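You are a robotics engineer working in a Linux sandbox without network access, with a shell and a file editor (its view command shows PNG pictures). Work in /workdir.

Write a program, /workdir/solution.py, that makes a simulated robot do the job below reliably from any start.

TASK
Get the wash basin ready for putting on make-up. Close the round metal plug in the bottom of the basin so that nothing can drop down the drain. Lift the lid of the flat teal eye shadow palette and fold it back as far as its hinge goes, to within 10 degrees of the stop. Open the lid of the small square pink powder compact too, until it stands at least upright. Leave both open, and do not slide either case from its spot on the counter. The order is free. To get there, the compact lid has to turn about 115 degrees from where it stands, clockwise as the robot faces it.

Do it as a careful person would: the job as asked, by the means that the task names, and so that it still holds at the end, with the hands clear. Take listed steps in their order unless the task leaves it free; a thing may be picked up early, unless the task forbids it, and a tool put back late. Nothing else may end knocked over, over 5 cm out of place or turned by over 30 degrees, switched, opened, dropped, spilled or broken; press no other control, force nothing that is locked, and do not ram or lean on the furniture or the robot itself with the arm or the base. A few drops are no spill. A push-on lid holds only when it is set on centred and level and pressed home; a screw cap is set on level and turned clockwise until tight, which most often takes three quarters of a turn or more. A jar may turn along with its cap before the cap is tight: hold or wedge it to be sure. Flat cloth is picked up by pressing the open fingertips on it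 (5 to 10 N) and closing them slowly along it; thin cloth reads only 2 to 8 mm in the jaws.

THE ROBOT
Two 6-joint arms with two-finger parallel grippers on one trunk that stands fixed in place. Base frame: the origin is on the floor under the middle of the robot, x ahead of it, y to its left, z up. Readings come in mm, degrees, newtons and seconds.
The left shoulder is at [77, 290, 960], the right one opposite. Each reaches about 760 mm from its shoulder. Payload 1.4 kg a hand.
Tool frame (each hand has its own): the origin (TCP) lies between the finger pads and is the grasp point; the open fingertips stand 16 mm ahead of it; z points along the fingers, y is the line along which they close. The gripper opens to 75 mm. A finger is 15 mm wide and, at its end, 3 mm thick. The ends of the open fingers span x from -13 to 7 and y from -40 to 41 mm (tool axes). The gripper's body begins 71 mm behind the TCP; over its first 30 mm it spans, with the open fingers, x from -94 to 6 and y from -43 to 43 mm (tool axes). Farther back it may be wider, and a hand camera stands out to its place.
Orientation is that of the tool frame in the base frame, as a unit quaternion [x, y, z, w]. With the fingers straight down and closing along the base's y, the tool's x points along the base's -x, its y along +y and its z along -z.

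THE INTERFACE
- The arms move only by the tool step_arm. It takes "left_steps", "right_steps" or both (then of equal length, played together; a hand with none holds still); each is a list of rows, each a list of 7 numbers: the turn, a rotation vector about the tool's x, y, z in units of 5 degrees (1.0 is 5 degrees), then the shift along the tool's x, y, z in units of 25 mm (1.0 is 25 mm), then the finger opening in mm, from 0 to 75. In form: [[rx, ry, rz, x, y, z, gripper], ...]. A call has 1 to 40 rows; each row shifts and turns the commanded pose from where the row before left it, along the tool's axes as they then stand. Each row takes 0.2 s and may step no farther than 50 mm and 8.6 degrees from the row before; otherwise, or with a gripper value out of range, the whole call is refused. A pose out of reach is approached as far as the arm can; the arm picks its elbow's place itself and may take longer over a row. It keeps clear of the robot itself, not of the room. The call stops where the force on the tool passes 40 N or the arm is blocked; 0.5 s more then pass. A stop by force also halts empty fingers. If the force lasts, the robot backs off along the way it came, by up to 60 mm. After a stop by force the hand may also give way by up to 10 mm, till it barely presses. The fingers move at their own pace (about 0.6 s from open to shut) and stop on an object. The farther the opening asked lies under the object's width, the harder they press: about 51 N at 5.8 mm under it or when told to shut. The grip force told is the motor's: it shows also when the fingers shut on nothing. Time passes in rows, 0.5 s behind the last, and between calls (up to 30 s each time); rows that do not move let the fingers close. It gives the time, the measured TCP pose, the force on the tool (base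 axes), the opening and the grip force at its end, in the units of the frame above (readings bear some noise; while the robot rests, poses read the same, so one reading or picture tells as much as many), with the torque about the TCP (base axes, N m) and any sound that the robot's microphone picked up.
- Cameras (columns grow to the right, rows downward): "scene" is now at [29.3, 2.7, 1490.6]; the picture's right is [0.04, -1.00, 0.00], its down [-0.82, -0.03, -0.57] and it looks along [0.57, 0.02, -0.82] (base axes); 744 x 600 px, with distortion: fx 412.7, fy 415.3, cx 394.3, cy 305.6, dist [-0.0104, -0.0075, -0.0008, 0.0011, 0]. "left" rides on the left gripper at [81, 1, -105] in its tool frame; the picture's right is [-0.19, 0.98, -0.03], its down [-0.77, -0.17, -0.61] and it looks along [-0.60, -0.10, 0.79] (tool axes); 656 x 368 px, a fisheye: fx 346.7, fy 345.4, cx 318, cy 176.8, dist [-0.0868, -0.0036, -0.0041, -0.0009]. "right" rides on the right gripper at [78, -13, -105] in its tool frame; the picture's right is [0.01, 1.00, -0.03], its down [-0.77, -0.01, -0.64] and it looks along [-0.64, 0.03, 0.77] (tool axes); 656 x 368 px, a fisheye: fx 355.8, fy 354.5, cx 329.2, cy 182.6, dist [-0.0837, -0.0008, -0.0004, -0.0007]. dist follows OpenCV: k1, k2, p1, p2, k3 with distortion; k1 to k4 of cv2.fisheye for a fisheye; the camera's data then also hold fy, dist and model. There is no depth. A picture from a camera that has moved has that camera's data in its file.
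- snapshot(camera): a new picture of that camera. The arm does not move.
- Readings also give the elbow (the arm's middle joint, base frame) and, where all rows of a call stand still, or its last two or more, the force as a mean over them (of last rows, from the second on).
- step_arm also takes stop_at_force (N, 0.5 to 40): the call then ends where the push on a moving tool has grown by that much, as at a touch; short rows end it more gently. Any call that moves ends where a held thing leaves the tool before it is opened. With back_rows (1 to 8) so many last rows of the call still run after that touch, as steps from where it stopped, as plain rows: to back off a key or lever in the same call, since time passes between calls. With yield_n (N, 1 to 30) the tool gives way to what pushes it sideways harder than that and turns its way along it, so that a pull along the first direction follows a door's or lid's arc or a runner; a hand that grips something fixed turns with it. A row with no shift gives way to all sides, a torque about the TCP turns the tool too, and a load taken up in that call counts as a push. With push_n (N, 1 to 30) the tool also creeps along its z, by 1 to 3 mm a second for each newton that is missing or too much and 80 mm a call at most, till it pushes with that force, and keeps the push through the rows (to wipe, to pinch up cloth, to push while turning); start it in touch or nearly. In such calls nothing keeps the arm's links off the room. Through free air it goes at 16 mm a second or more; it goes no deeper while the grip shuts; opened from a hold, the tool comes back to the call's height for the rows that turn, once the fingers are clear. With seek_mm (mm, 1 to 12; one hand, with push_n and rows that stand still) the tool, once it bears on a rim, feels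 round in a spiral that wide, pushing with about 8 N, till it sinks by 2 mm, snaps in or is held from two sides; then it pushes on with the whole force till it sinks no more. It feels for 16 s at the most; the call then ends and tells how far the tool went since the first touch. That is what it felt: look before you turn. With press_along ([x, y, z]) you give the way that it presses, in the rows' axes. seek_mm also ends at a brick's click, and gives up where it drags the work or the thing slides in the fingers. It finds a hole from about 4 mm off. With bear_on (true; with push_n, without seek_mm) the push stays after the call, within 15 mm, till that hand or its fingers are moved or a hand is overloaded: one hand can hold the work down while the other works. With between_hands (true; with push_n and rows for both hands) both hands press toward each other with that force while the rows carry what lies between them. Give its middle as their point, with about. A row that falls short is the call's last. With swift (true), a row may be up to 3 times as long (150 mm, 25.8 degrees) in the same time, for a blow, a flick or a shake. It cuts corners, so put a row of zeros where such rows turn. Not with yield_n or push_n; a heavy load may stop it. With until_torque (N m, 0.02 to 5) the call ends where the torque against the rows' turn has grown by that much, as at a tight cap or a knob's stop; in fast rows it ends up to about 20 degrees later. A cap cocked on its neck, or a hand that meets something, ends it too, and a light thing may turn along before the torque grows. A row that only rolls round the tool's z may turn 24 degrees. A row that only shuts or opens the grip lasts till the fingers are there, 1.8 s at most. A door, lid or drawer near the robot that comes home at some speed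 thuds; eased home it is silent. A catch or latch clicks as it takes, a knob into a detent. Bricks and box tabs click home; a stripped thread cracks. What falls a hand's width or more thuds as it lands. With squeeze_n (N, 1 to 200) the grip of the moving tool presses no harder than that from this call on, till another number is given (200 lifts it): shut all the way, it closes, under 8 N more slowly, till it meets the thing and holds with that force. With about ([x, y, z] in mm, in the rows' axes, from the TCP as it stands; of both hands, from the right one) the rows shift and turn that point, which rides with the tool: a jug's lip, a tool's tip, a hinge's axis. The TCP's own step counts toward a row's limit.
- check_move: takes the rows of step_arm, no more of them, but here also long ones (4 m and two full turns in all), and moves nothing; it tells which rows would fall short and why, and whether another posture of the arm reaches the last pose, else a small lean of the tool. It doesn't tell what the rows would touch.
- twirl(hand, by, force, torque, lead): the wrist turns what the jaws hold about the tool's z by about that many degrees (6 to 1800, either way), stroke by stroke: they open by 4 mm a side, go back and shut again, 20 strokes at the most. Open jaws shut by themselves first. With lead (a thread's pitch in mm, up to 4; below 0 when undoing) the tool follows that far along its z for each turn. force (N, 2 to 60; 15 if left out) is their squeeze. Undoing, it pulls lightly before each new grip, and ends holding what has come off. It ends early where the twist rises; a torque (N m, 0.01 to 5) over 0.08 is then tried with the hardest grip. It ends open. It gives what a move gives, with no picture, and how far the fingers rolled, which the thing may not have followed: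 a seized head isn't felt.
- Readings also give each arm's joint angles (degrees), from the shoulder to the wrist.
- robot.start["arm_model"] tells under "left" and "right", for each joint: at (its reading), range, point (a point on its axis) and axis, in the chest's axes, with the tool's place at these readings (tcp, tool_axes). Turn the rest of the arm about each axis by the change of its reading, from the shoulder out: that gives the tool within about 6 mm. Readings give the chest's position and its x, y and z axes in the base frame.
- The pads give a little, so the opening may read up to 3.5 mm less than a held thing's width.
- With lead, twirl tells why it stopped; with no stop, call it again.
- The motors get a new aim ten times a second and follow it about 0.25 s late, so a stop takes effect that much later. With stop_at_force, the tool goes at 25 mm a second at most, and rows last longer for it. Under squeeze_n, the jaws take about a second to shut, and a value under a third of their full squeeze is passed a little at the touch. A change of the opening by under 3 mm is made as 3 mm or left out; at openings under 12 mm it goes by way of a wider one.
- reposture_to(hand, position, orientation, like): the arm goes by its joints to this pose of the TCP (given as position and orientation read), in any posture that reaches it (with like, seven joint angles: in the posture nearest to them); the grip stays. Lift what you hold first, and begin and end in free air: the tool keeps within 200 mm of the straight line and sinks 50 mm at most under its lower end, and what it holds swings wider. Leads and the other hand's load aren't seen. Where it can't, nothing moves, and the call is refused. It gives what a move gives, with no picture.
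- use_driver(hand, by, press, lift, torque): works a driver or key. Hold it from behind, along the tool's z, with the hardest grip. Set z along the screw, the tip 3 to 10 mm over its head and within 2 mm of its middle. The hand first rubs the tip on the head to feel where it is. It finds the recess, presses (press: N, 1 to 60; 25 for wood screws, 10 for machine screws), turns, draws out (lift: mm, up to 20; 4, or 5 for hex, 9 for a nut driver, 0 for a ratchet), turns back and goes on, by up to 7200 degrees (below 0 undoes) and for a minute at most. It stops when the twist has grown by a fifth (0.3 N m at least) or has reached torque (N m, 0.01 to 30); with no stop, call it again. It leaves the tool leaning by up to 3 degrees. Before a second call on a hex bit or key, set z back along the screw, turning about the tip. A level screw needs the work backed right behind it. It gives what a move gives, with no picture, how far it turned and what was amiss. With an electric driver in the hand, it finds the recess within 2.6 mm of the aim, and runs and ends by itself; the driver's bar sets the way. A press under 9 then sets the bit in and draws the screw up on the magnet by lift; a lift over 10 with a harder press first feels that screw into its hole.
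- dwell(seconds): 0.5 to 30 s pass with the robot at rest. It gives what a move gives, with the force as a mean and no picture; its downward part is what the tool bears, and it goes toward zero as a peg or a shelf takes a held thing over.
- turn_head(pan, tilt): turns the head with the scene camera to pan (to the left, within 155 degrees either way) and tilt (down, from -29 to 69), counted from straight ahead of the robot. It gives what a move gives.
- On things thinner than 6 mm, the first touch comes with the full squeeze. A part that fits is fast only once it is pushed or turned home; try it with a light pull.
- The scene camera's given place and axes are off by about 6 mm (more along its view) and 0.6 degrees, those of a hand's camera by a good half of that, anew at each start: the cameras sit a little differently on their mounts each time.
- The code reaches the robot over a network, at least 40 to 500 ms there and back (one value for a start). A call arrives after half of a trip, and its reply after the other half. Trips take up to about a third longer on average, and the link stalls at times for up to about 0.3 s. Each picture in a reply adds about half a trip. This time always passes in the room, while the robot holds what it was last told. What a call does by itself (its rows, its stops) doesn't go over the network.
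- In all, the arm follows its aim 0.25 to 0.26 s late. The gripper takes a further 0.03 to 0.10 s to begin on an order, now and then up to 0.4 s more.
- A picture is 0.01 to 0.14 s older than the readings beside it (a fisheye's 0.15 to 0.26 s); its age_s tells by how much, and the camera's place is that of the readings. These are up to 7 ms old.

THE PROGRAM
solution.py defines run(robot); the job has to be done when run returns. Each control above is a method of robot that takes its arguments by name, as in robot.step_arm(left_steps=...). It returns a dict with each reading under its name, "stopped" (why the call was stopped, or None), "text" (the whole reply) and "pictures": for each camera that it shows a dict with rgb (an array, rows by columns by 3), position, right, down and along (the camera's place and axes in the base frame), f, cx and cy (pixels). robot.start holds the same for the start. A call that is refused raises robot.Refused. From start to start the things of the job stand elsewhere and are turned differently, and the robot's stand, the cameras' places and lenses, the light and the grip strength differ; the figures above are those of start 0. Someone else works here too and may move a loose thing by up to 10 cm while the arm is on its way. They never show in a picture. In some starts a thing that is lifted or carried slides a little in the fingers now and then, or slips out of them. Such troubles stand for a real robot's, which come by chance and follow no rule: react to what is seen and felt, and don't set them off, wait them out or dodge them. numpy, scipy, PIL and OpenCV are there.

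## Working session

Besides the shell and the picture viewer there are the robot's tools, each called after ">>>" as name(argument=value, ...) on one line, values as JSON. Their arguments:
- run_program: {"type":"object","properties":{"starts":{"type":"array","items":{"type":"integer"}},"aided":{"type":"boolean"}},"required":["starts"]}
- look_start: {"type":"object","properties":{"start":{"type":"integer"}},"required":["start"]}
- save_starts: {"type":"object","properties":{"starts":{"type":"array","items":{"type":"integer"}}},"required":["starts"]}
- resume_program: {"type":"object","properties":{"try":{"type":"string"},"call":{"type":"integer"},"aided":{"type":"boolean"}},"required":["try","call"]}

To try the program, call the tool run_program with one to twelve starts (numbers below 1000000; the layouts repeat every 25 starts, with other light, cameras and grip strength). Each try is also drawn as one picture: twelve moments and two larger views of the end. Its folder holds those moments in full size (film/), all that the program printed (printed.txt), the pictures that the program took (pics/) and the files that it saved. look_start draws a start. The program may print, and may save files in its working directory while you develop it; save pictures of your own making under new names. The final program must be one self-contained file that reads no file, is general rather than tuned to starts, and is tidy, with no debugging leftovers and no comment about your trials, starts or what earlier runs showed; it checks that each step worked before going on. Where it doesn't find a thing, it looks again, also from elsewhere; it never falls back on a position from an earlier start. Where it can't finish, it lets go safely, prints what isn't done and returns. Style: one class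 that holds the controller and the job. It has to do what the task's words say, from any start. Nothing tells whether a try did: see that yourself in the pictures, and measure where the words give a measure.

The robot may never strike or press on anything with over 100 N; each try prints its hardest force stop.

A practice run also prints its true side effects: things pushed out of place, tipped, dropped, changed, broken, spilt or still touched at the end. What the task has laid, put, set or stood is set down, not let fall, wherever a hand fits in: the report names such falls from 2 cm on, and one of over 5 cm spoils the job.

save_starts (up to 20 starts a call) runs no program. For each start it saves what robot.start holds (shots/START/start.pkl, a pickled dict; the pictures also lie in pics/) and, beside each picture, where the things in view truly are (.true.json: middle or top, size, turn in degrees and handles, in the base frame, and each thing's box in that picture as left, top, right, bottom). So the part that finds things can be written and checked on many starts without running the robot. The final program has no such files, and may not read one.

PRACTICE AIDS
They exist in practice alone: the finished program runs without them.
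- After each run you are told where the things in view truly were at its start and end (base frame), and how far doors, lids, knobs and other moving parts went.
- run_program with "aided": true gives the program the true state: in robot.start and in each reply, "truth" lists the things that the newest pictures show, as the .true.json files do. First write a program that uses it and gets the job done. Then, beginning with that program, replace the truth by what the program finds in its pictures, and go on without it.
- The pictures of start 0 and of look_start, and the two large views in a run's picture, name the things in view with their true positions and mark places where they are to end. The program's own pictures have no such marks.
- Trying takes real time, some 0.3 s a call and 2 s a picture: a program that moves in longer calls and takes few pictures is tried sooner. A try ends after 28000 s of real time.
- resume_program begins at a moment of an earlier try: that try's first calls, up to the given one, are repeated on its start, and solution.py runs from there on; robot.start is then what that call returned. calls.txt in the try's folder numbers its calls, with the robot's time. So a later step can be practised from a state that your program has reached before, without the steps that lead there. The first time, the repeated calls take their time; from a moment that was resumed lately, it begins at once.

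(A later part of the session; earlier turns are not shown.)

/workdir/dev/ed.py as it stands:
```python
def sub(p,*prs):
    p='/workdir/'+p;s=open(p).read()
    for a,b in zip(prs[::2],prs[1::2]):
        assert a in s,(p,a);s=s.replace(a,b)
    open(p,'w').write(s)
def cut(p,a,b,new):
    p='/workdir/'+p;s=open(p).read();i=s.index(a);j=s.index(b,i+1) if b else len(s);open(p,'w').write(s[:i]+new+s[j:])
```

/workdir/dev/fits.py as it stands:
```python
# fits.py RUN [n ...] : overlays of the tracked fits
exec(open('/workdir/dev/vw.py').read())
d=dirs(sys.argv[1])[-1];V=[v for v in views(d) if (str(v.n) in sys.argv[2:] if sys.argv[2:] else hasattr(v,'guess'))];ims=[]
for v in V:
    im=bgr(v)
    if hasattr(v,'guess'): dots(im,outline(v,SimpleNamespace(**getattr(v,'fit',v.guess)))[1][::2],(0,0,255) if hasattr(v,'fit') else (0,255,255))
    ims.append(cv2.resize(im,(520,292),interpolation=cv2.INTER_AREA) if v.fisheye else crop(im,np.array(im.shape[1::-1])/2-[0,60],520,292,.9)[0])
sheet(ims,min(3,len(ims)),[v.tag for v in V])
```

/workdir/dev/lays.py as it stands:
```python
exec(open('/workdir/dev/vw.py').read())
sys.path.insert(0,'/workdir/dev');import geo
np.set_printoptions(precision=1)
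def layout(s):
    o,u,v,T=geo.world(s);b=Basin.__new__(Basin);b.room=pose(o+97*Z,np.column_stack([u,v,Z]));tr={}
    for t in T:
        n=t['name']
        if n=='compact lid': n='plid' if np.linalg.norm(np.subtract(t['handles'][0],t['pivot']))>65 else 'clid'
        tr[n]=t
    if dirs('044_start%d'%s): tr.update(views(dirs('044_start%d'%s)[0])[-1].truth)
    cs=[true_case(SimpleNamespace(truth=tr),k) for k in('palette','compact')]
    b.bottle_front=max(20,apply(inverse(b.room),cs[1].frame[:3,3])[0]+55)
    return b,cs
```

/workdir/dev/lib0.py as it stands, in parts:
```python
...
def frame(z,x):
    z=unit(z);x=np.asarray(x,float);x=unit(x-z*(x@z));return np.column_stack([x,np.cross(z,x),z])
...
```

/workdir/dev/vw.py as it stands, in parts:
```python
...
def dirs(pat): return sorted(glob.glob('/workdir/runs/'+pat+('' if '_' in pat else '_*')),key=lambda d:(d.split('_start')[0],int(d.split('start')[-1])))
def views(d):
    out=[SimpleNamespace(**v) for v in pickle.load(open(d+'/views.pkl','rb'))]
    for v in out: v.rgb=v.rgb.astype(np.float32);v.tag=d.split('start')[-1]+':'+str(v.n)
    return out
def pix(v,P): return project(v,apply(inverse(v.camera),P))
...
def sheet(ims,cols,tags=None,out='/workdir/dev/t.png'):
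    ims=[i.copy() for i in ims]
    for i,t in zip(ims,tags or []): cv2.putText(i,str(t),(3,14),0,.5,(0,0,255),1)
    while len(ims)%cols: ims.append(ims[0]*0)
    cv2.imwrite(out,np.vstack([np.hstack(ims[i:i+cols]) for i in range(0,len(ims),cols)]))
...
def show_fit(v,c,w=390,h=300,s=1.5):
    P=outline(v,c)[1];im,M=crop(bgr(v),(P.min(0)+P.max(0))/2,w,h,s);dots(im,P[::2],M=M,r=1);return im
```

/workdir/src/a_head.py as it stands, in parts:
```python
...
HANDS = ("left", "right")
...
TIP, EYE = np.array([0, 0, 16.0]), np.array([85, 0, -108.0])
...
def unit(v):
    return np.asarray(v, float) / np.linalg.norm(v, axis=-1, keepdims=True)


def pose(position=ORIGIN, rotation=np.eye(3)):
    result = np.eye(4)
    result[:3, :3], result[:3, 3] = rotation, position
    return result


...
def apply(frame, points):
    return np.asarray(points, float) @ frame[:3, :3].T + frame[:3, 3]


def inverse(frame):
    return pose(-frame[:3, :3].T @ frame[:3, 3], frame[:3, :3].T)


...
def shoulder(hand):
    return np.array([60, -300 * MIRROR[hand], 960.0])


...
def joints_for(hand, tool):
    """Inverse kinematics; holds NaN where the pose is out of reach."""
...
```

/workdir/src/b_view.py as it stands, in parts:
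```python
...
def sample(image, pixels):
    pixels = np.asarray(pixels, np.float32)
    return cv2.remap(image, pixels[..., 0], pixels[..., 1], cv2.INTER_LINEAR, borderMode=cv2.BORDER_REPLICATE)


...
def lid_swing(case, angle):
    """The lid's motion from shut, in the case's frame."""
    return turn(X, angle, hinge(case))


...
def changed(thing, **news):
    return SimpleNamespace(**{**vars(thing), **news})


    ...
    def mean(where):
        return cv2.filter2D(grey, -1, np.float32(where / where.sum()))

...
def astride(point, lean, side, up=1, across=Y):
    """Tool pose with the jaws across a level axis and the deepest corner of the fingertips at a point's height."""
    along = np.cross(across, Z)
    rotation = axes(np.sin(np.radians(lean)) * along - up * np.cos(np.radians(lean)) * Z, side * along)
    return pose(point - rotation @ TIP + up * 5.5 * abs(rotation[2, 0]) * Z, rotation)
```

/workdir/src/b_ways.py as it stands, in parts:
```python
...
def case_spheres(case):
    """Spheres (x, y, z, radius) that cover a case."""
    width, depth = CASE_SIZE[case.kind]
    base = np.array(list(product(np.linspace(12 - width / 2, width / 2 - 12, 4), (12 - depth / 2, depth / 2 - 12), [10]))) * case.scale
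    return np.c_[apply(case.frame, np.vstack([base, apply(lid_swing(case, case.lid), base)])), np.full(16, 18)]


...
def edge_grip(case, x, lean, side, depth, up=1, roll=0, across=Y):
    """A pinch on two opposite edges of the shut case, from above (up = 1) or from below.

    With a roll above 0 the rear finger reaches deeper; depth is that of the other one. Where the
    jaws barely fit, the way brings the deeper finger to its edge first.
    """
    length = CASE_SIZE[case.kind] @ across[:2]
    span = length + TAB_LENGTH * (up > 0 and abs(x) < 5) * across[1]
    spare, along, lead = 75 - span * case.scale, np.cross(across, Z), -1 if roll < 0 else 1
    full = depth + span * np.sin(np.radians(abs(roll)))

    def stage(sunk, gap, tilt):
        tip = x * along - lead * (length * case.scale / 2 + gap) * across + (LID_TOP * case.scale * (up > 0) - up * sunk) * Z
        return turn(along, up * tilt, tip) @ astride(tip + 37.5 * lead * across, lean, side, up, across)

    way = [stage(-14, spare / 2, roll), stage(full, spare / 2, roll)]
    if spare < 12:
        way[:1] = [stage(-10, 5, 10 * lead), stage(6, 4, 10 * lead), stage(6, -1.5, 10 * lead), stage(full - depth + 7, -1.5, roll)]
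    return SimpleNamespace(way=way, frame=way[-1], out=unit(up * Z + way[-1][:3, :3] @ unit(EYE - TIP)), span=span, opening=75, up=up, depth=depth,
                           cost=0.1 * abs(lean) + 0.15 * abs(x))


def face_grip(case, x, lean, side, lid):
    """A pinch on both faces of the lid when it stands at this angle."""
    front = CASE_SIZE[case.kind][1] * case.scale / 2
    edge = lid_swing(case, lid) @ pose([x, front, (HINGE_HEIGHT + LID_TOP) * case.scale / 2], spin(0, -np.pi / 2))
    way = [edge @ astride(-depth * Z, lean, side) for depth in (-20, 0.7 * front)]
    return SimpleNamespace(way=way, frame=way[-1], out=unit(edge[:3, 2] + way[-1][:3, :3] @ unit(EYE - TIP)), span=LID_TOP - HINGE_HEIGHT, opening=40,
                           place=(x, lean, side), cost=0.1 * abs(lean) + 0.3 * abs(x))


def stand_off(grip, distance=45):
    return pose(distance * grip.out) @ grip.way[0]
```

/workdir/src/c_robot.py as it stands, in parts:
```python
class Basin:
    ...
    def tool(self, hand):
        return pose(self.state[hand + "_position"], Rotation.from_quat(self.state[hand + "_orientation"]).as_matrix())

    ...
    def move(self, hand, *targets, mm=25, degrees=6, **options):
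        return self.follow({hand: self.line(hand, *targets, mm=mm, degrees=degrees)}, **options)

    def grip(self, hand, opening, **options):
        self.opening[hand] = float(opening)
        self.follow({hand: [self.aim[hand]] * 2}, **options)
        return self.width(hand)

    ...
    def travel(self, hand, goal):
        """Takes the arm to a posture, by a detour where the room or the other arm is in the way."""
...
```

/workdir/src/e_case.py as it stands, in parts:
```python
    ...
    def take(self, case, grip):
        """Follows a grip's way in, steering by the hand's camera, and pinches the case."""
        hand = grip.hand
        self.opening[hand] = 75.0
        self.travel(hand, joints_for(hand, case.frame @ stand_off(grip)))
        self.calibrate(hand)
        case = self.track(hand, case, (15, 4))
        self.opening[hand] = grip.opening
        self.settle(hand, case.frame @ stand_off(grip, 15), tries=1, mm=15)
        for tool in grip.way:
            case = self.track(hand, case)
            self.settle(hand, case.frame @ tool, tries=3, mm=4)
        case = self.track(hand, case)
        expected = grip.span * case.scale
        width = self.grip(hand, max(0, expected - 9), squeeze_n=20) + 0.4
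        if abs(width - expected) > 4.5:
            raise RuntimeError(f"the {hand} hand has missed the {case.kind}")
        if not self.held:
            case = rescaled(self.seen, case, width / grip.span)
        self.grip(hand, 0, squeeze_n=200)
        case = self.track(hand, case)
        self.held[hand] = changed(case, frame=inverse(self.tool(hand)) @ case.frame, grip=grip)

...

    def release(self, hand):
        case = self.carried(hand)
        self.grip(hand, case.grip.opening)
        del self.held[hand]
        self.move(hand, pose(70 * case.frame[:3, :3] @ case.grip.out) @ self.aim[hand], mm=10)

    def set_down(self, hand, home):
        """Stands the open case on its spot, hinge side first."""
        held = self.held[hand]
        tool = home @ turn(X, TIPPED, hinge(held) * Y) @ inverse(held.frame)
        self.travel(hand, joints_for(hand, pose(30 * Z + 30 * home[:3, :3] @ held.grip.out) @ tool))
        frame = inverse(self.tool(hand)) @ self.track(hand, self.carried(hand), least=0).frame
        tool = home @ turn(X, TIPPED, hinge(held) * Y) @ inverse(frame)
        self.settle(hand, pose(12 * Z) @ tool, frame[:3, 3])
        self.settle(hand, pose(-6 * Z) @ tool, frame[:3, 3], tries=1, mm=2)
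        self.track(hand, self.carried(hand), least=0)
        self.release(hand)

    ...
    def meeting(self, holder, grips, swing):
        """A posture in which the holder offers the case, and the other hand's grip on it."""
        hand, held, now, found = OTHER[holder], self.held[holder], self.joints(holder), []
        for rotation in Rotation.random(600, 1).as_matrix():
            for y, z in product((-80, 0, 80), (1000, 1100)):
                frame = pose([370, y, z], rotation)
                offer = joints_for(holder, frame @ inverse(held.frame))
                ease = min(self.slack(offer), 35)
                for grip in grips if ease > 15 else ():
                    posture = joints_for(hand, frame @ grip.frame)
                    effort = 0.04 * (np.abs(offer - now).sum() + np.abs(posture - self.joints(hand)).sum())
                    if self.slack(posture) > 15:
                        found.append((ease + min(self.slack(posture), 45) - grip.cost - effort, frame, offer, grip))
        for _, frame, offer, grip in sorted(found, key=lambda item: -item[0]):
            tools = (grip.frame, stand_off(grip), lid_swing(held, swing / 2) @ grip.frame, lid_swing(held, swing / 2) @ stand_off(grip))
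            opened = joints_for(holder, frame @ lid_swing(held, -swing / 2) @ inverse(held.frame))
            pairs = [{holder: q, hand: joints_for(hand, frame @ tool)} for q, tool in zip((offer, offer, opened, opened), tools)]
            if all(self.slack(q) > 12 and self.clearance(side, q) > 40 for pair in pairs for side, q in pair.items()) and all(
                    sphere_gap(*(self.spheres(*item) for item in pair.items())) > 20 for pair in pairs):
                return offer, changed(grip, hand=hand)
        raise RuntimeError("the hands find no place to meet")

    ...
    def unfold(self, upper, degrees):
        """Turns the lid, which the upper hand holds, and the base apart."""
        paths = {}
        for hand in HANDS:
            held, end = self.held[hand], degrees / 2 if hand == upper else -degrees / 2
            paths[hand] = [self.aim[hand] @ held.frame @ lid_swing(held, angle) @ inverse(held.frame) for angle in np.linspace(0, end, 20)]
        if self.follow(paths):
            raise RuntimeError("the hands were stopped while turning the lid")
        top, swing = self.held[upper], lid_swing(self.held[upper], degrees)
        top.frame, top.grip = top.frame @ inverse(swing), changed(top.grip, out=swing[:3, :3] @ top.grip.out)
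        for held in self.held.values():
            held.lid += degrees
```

```bash
cd /workdir; dev/last | sed -n '3,5p;/MARK both/,$p;/Error/p'
```

```text
[36.   0.   4.5] [-64.3   0.  -76.6] 14.839371480814592
(0, -55, 1) 19.5
9 l sup 0.90 k0.944 L0 [81.1 12.8 58.3] y [-15  45  33] 74.9 -0.0
MARK both 94 138.3
98 l sup 0.63 k0.941 L56 [-32.3 -77.   68.8] y [ 2 30 49] 74.5 63.5
99 r sup 0.73 k0.941 L61 [1.6 0.3 9.3] y [-1 57  0] 65.1 63.5
MARK ajar 99 146.9
104 l sup 0.48 k0.941 L56 [ 12.4  29.1 110.3] y [  4  52 -24] 74.5 63.4
106 l sup 0.47 k0.941 L63 [ 14.8  15.1 110.5] y [  2  48 -30] 39.5 63.4
110 l sup 0.38 k0.941 L66 [-6.   5.3 93.8] y [  1  50 -28] 39.5 63.4
Traceback (most recent call last):
  File "solution.py", line 949, in run
    try: job(b)
         ~~~^^^
  File "solution.py", line 976, in job
    c=b.held[o];b.join(o,[face_grip(c,*b.s.place,c.lid)],STOP-c.lid);b.mark('face');st='face'
                ~~~~~~^^^^^^^^^^^^^^^^^^^^^^^^^^^^^^^^^^^^^^^^^^^^^^
  File "solution.py", line 891, in join
    self.take(self.carried(holder), grip)
    ~~~~~~~~~^^^^^^^^^^^^^^^^^^^^^^^^^^^^
  File "solution.py", line 830, in take
    case = self.track(hand, case)
  File "solution.py", line 933, in track
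    try: f=Basin.track(s,h,case,*a,**k)
           ~~~~~~~~~~~^^^^^^^^^^^^^^^^^
  File "solution.py", line 754, in track
    raise RuntimeError(f"the {hand} camera has lost the {case.kind}")
RuntimeError: the left camera has lost the palette
RuntimeError: the left camera has lost the palette
runs/059_start8 114 178.5 s snapshot
```

```bash
cd /workdir; python dev/fits.py 059 104 110 114
```

```text
(no output)
```

View /workdir/dev/t.png

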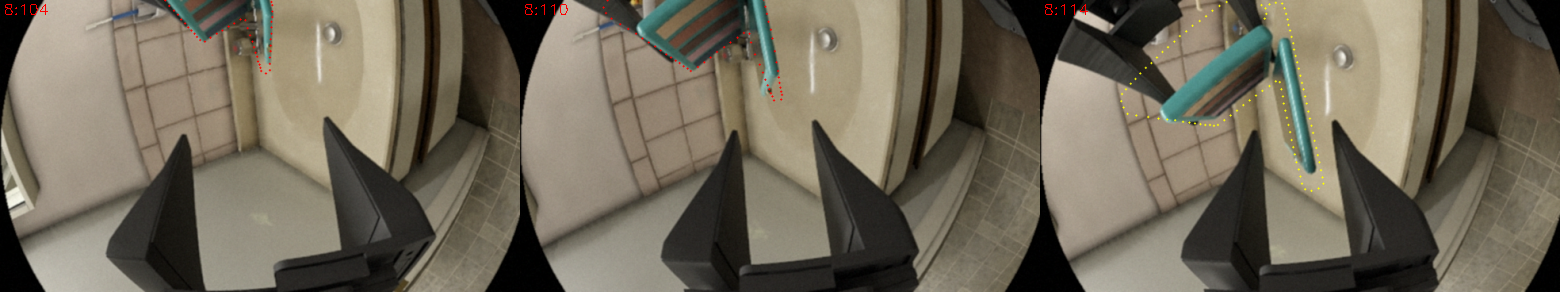

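```bash
cd /workdir; python - <<'E'
exec(open('dev/ed.py').read())
cut('src/b_ways.py','def stand_off',None,'''def stand_off(case, grip):
    """The pose before a grip's way in from which the camera sees the whole case, the fingers well clear of it."""
    start = grip.way[0]
    shifts = np.array(list(product(range(-60, 161, 10), [0], range(-160, 1, 10))), float)
    shifts = shifts[shifts @ start[:3, :3].T @ grip.normal >= grip.rise]
    points = apply(inverse(start), case_spheres(changed(case, frame=np.eye(4)))[:, :3]) - shifts[:, None]
    bearings = np.degrees(np.arctan2(EYE[0] - points[..., 0], points[..., 2] - EYE[2]))
    hidden = np.maximum(0, np.abs(bearings - 38) - 18).mean(1)
    near = np.maximum(0, 65 - np.linalg.norm((points - TIP)[..., ::2], axis=-1).min(1))
    return start @ pose(shifts[np.argmin(40 * hidden + 10 * near + np.linalg.norm(shifts, axis=1))])
''')
sub('src/b_ways.py',"    way = [edge @ astride(-depth * Z, lean, side) for depth in (-20, 0.7 * front)]\n",
"    way = [edge @ astride(-0.7 * front * Z, lean, side) @ pose(back * unit(EYE - TIP)) for back in (25, 0)]\n",
"out=unit(up * Z + way[-1][:3, :3] @ unit(EYE - TIP))","normal=up * Z, rise=25","out=unit(edge[:3, 2] + way[-1][:3, :3] @ unit(EYE - TIP))","normal=edge[:3, 2], rise=-10")
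sub('src/e_case.py',"        self.travel(hand, joints_for(hand, case.frame @ stand_off(grip)))\n","        start = stand_off(case, grip)\n        self.travel(hand, joints_for(hand, case.frame @ start))\n",
"stand_off(grip, 15), tries=1","(0.35 * start + 0.65 * grip.way[0]), tries=1",
"        self.move(hand, pose(70 * case.frame[:3, :3] @ case.grip.out) @ self.aim[hand], mm=10)","        self.move(hand, pose(70 * self.way_out(hand, case)) @ self.aim[hand], mm=10)",
"    def release(","""    def way_out(self, hand, case):
        return unit(case.frame[:3, :3] @ case.grip.normal + self.tool(hand)[:3, :3] @ unit(EYE - TIP))

    def release(""",
"pose(30 * Z + 30 * home[:3, :3] @ held.grip.out) @ tool","pose(40 * Z) @ tool @ pose(30 * unit(EYE - TIP))",
"changed(top.grip, out=swing[:3, :3] @ top.grip.out)","changed(top.grip, normal=swing[:3, :3] @ top.grip.normal)",
"            tools = (grip.frame, stand_off(grip), lid_swing(held, swing / 2) @ grip.frame, lid_swing(held, swing / 2) @ stand_off(grip))\n",
"""            away = pose(35 * grip.normal) @ grip.frame @ pose(35 * unit(EYE - TIP))
            tools = (grip.frame, stand_off(held, grip), lid_swing(held, swing / 2) @ grip.frame, lid_swing(held, swing / 2) @ away)
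""")
E
src/mk j2
```

```text
(no output)
```

>>> run_program(starts=[8], aided=true)

```text
start 8: the program ran to its end; ended at 221 s after 127 calls; force stops 0; side effects: none; picture: runs/060_start8/film.png
truly, at the start (base frame, mm): basin stopper middle [593.0, -1.0, 706.0], slid to 14.0 (shut 0.0, open 14.0); compact lid middle [683.0, 240.0, 819.0], turned to -0.0 degrees (shut 0.0, open 115.0); compact lid middle [432.0, -170.0, 819.0], turned to -0.0 degrees (shut 0.0, open 115.0); powder compact middle [432.0, -170.0, 809.0], turned -41.0 degrees; soap pump middle [557.0, -199.0, 977.0], slid to -0.0 (shut 0.0, open 12.0); soap bottle middle [553.0, -205.0, 880.0], turned -156.0 degrees; tip-out tray middle [460.0, 156.0, 670.0], turned to -0.0 degrees (shut 0.0, open 40.0); bath soap box middle [589.0, -280.0, 1060.0], turned -129.0 degrees; small rubber duck middle [623.0, -221.0, 1063.0], turned -159.0 degrees; eye shadow palette middle [682.0, 240.0, 810.0], turned 26.0 degrees; toothbrush middle [669.0, -212.0, 1135.0], turned -39.0 degrees
truly, at the end (base frame, mm): basin stopper middle [593.0, -1.0, 706.0], slid to 14.0 (shut 0.0, open 14.0); compact lid middle [653.0, 279.0, 844.0], turned to 114.5 degrees (shut 0.0, open 115.0); compact lid middle [432.0, -170.0, 819.0], turned to -0.0 degrees (shut 0.0, open 115.0); toothbrush middle [669.0, -212.0, 1135.0], turned -39.0 degrees; bath soap box middle [589.0, -280.0, 1060.0], turned -129.0 degrees; bathroom light switch middle [588.0, 426.0, 1208.0], turned to 50.0 degrees (shut 0.0, open 50.0); small rubber duck middle [623.0, -221.0, 1063.0], turned -159.0 degrees; fan switch middle [629.0, 393.0, 1199.0], turned to -0.0 degrees (shut 0.0, open 50.0); soap pump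 middle [557.0, -199.0, 977.0], slid to -0.0 (shut 0.0, open 12.0); right mirror door middle [548.0, -261.0, 1733.0], slid to 0.0 (shut 0.0, open 225.0)
truly, parts that move: basin stopper slides from 0 (shut) to 14 (open) mm: 14 at the start, 14 to 14 on the way, 14 at the end; compact lid turns from 0 (shut) to 115 (open) degrees: -0 at the start, -0 to -0 on the way, -0 at the end; compact lid turns from 0 (shut) to 115 (open) degrees: -0 at the start, -0 to -0 on the way, -0 at the end; soap pump slides from 0 (shut) to 12 (open) mm: -0 at the start, -0 to -0 on the way, -0 at the end; tip-out tray turns from 0 (shut) to 40 (open) degrees: -0 at the start, -0 to -0 on the way, -0 at the end; bathroom light switch turns from 0 (shut) to 50 (open) degrees: 50 at the start, 50 to 50 on the way, 50 at the end; fan switch turns from 0 (shut) to 50 (open) degrees: -0 at the start, -0 to -0 on the way, -0 at the end; hot basin tap turns from 0 (shut) to 120 (open) degrees: 0 at the start, 0 to 0 on the way, 0 at the end
```

```bash
cd /workdir; dev/last | sed -n '/MARK ajar/,$p;/Error/p'
```

```text
MARK ajar 94 148.8
99 l sup 0.73 k0.941 L63 [146.2 -13.6  32. ] y [  1  45 -36] 74.9 62.6
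101 l sup 0.59 k0.941 L66 [ 58.3 -11.4  51.2] y [ -1  48 -31] 39.9 62.7
104 l sup 0.59 k0.941 L64 [ 15.7 -11.5  47.4] y [  1  46 -34] 39.9 62.7
108 l sup 0.58 k0.941 L64 [ -2.4 -12.4  51.2] y [ -1  48 -32] 39.9 62.7
111 l sup 0.67 k0.941 L56 [ -1.8 -10.2  49.6] y [  1  47 -32] 4.9 54.8
MARK face 111 186.1
113 l sup 0.59 k0.941 L118 [ 16.5 -57.4  46.2] y [-1 50 27] 4.9 115.0
[ 1.4  0.   0.   0.2 -0.2  1.6] [ 0.8  1.   0.1 -2.2  1.4 -1.3]
MARK open 116 202.0
118 l sup 0.63 k0.941 L118 [ 16.9 -57.8  46.2] y [-1 50 27] 4.9 115.0
121 l sup 0.64 k0.941 L119 [ 17.8 -57.8  45.4] y [-1 50 28] 4.9 115.0
124 l sup 0.76 k0.941 L116 [ 89.4 -86.6  84.9] y [-5 46 34] 39.9 114.5
127 s sup 0.61 k0.941 L116 [-10.   -2.3   0.2] y [ 0 57 -1] False 114.5
MARK down 127 220.1
runs/060_start8 127 220.7 s snapshot
```

```bash
cd /workdir; python - <<'E'
exec(open('dev/vw.py').read())
V=views(dirs('060')[0]);print([(v.truth['plid']['pivot'],v.truth['plid']['axis']) for v in (V[0],V[-1])])
ims=[]
for v in V:
    if v.n in(99,124,127): ims.append(show_fit(v,SimpleNamespace(**v.fit),400,290,1.1 if v.fisheye else 3))
sheet(ims,3)
E
```

```text
[([668.0, 270.0, 815.0], [-0.9, -0.43, 0.02]), ([660.0, 263.0, 815.0], [-0.9, -0.43, 0.02])]
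```

View /workdir/dev/t.png

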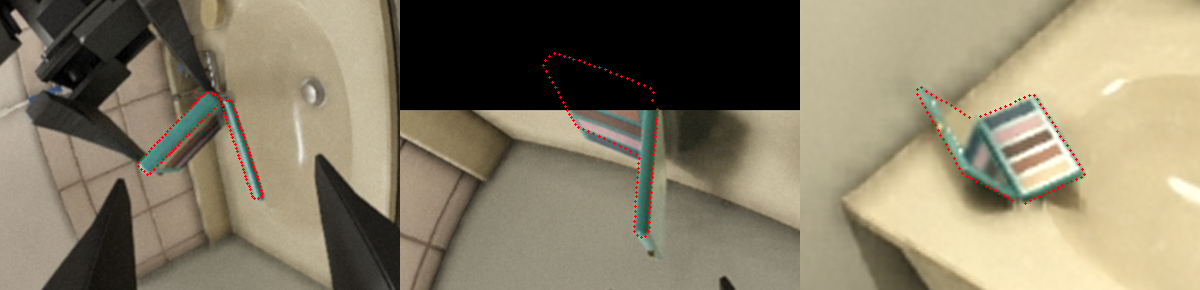

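```bash
cd /workdir; python - <<'E'
exec(open('dev/lays.py').read())
ims=[]
for s in (6,1,3):
    b,cs=layout(s);v=[v for v in views(dirs('044_start%d'%s)[0]) if not v.fisheye][0]
    G=np.stack(np.meshgrid(np.arange(360,-300,-1.5),np.arange(240,-250,-1.5),[0.]),-1)[:,:,0][...,[1,0,2]]
    im=np.ascontiguousarray(sample(v.rgb,pix(v,apply(b.room,G)))[...,::-1].astype(np.uint8))
    for u in range(-200,201,100):
        for w in range(-200,301,100): cv2.circle(im,(int((360-w)/1.5),int((240-u)/1.5)),2,(0,0,255),-1)
    ims.append(im)
sheet(ims,3);print(v.truth['basin stopper'])
print([(s,int(min(np.linalg.norm((layout(s)[0].room[:3,3]-shoulder(h))[:2]) for h in HANDS))) for s in range(25)])
E
```

```text
{'name': 'basin stopper', 'centre': [691.0, -33.0, 695.0], 'moves': 'slides', 'axis': [0.0, 0.0, 1.0], 'now': 14.0, 'shut_open': [0.0, 14.0], 'n': 2}
[(0, 557), (1, 460), (2, 642), (3, 685), (4, 605), (5, 610), (6, 473), (7, 554), (8, 611), (9, 598), (10, 604), (11, 448), (12, 639), (13, 592), (14, 619), (15, 606), (16, 569), (17, 438), (18, 564), (19, 619), (20, 546), (21, 498), (22, 450), (23, 690), (24, 623)]
```

View /workdir/dev/t.png

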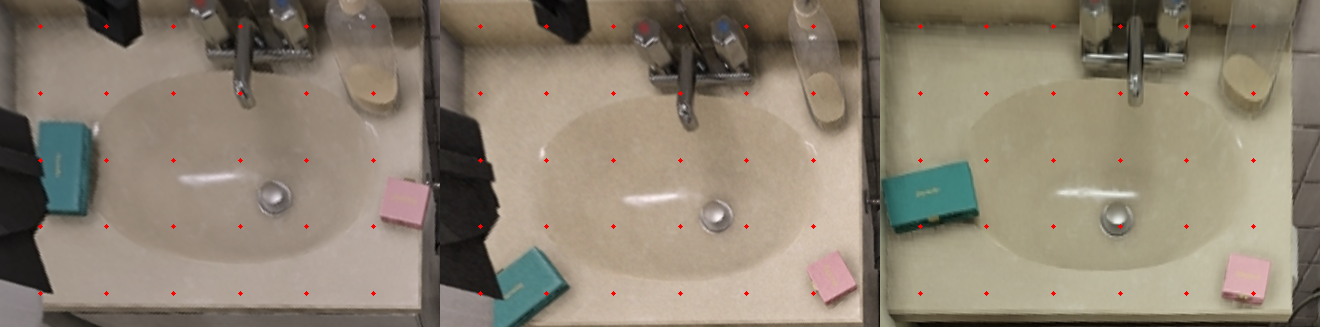

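```bash
cd /workdir; ls . src dev runs | head -150; wc -l src/*.py; cat src/mk; cat src/a_head.py
```

```text
.:
dev
pics
runs
shots
solution.py
src
start0

dev:
a1.py
a2.py
a3.py
c.png
c1.py
cam.py
crop.py
e1.py
e10.py
e11.py
e12.py
e13.py
e14.py
e15.py
e16.py
e17.py
e18.py
e2.py
e3.py
e4.py
e5.py
e6.py
e7.py
e8.py
e9.py
ed.py
fits.py
geo.py
j1.py
j2.py
j3.py
j4.py
kin.py
last
lay.png
lay.py
lays.py
lg.py
lg2.py
lib0.py
lib1.py
lib2.py
m0.png
m1.png
m2.png
m3.png
mk
mont.py
o1.py
o2.py
o3.py
o4.py
o5.py
p1.py
q.py
q2.py
summ.py
t.png
t2.png
t_left.png
t_right.png
tile.py
vis0.py
vw.py

runs:
002_start1
004_start0
005_start0
006_start0
007_start0
008_start0
009_start20
010_start20
011_start20
012_start20
013_start20
014_start20
015_start20
016_start20
017_start20
018_start20
019_start20
020_start20
021_start20
022_start20
023_start17
024_start3
025_start5
026_start5
027_start23
028_start23
029_start20
030_start23
031_start1
032_start1
033_start1
034_start1
035_start17
036_start17
037_start17
038_start17
039_start20
040_start20
041_start20
042_start8
043_start20
044_start0
044_start1
044_start11
044_start14
044_start18
044_start2
044_start23
044_start24
044_start3
044_start5
044_start6
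044_start9
045_start6
046_start6
047_start6
048_start2
048_start6
048_start8
049_start6
050_start6
051_start6
052_start6
053_start6
054_start6
055_start6
056_start8
057_start8
058_start8
059_start8
060_start8

src:
  133 src/a_head.py
  289 src/b_view.py
   61 src/b_ways.py
  235 src/c_robot.py
   65 src/d_job.py
   47 src/dbg.py
  134 src/e_case.py
  964 total
#!/bin/sh
# mk job [run mark]
cd /workdir; cat src/[a-z]_*.py src/dbg.py dev/$1.py > solution.py
[ -n "$2" ] && python - $2 $3 <<'P'
import sys,glob,pickle
d=glob.glob('/workdir/runs/%s*'%sys.argv[1])[0]
t,s=pickle.load(open(d+'/log.pkl','rb'))['marks'][sys.argv[2]]
open('/workdir/solution.py','a').write('\nRESUME=%r\nFROM=%r\n'%(s,sys.argv[2]))
print(d,'call',[l.split()[0] for l in open(d+'/calls.txt') if l.split()[0].isdigit() and abs(float(l.split()[1])-t)<.06])
P
exit 0
"""Closes the basin's plug and opens the eye shadow palette and the powder compact.

Lengths are in mm, angles in degrees, poses are 4 x 4 matrices. A case's frame lies in the middle
of its underside: x along the hinge, y toward the tab, z up.
"""
from itertools import product
from types import SimpleNamespace

import cv2
import numpy as np
from scipy.optimize import least_squares
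from scipy.spatial.transform import Rotation

X, Y, Z = np.eye(3)
ORIGIN = np.zeros(3)
HANDS = ("left", "right")
OTHER = {"left": "right", "right": "left"}
MIRROR = {"left": -1, "right": 1}
JOINT_RANGE = np.array([[-148, 173], [-88, 118], [2, 175], [-88, 88], [2, 178], [-118, 118]], float)
JOINT_STIFFNESS = np.array([80, 80, 80, 10, 10, 10.0])  # N m per radian
JOINT_PLAY = np.array([0.17, 0.75, 0.18, 0.1, 0.06, 0.15])  # half the dead band that friction makes
MOST_LEAD = np.array([1.5, 2.2, 2.6, 2.2, 1.6, 1.6])
PARKED = np.array([12, -32, 97, 10, 70, 0.0])
TIP, EYE = np.array([0, 0, 16.0]), np.array([85, 0, -108.0])
# Spheres (x, y, z, radius) round the gripper's body, the wrist and the camera, in the tool frame.
HAND_SPHERES = np.array([[x, y, z, 14] for x, z in ((-76, -72), (-8, -48), (-16, -76)) for y in (-46, 46)]
                        + [[-44, 0, -122, 32], [-44, 0, -166, 42], [42, 0, -112, 16], [*EYE, 22]], float)
FINGER_SPHERES = np.array([[x, y, z, r] for x, z, r in ((-3, 2, 14), (-22, -32, 24)) for y in (-38, 38)], float)
FINGER_SHAPE = np.array([[6, 0, 16], [-5, 0, 16], [-85, 0, -71], [6, 0, -71.0]])


def unit(v):
    return np.asarray(v, float) / np.linalg.norm(v, axis=-1, keepdims=True)


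def pose(position=ORIGIN, rotation=np.eye(3)):
    result = np.eye(4)
    result[:3, :3], result[:3, 3] = rotation, position
    return result


def turn(axis, degrees, about=ORIGIN):
    rotation = Rotation.from_rotvec(unit(axis) * np.radians(degrees)).as_matrix()
    return pose(about - rotation @ about, rotation)


def axes(z, x):
    """Rotation with this z axis and an x axis as near as can be to the one given."""
    z = unit(z)
    x = unit(x - z * (x @ z))
    return np.column_stack([x, np.cross(z, x), z])


def apply(frame, points):
    return np.asarray(points, float) @ frame[:3, :3].T + frame[:3, 3]


def inverse(frame):
    return pose(-frame[:3, :3].T @ frame[:3, 3], frame[:3, :3].T)


def twist(frame):
    """The rotation vector of a pose, in degrees."""
    return np.degrees(Rotation.from_matrix(frame[:3, :3]).as_rotvec())


def nudge(x, about=ORIGIN):
    """Pose that turns by the rotation vector x[3:6] about a point and shifts by x[:3]."""
    rotation = Rotation.from_rotvec(np.radians(x[3:6])).as_matrix()
    return pose(x[:3] + about - rotation @ about, rotation)


def spin(index, radians):
    """Rotation about the x, y or z axis."""
    c, s = np.cos(radians), np.sin(radians)
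    i, j = (index + 1) % 3, (index + 2) % 3
    result = np.eye(3)
    result[i, i], result[j, j], result[j, i], result[i, j] = c, c, s, -s
    return result


def from_box(points, low, high):
    return np.linalg.norm(np.maximum(0, np.maximum(np.subtract(low, points), points - high)), axis=-1)


def sphere_gap(first, second):
    return (np.linalg.norm(first[0][:, None] - second[0], axis=-1) - first[1][:, None] - second[1]).min()


WRIST_TO_TOOL = pose([166.3, 0, -44], spin(1, np.pi / 2))


def shoulder(hand):
    return np.array([60, -300 * MIRROR[hand], 960.0])


def chain(hand, joints):
    """Forward kinematics: the tool's pose, and a point on and the axis of each joint."""
    s, q = MIRROR[hand], np.radians(joints)
    links = (([0, 0, 0], 2, s, 0), ([20, 0, 0], 1, 1, 0), ([0, 0, 264], 1, 1, np.pi / 2),
             ([245, 0, 60], 1, 1, 0), ([74, 0, 0], 2, -s, np.pi / 2), ([0, 0, 0], 0, s, 0))
    point, rotation, points, directions = shoulder(hand), np.eye(3), [], []
    for angle, (offset, index, sign, zero) in zip(q, links):
        point = point + rotation @ offset
        points.append(point)
        directions.append(sign * rotation[:, index])
        rotation = rotation @ spin(index, sign * (angle - zero))
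    return pose(point, rotation) @ WRIST_TO_TOOL, np.array(points), np.array(directions)


def joints_for(hand, tool):
    """Inverse kinematics; holds NaN where the pose is out of reach."""
    s, wrist = MIRROR[hand], tool @ inverse(WRIST_TO_TOOL)
    w = wrist[:3, 3] - shoulder(hand)
    yaw = np.arctan2(w[1], w[0])
    local = spin(2, -yaw) @ wrist[:3, :3]
    pitch, swing = np.arctan2(-local[2, 0], local[0, 0]), np.arcsin(np.clip(local[1, 0], -1, 1))
    rest = (spin(1, pitch) @ spin(2, swing)).T @ local
    out, up = np.hypot(w[0], w[1]) - 20 - 74 * np.cos(pitch), w[2] + 74 * np.sin(pitch)
    upper, fore = 264, np.hypot(245, 60)
    cosine = (out ** 2 + up ** 2 - upper ** 2 - fore ** 2) / (2 * upper * fore)
    bend = np.arccos(cosine) if abs(cosine) <= 1 else np.nan
    lift = np.arctan2(out, up) - np.arctan2(fore * np.sin(bend), upper + fore * np.cos(bend))
    elbow = bend + np.arctan2(60, 245)
    return np.degrees([s * yaw, lift, elbow, pitch - lift - elbow + np.pi / 2, np.pi / 2 - s * swing,
                       s * np.arctan2(rest[2, 1], rest[1, 1])])


def jacobian(hand, joints, point):
    """Motion of a tool point (mm per radian) and turn of the tool, for each joint."""
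    tool, points, directions = chain(hand, joints)
    return np.vstack([np.cross(directions, apply(tool, point) - points).T, directions.T])
```

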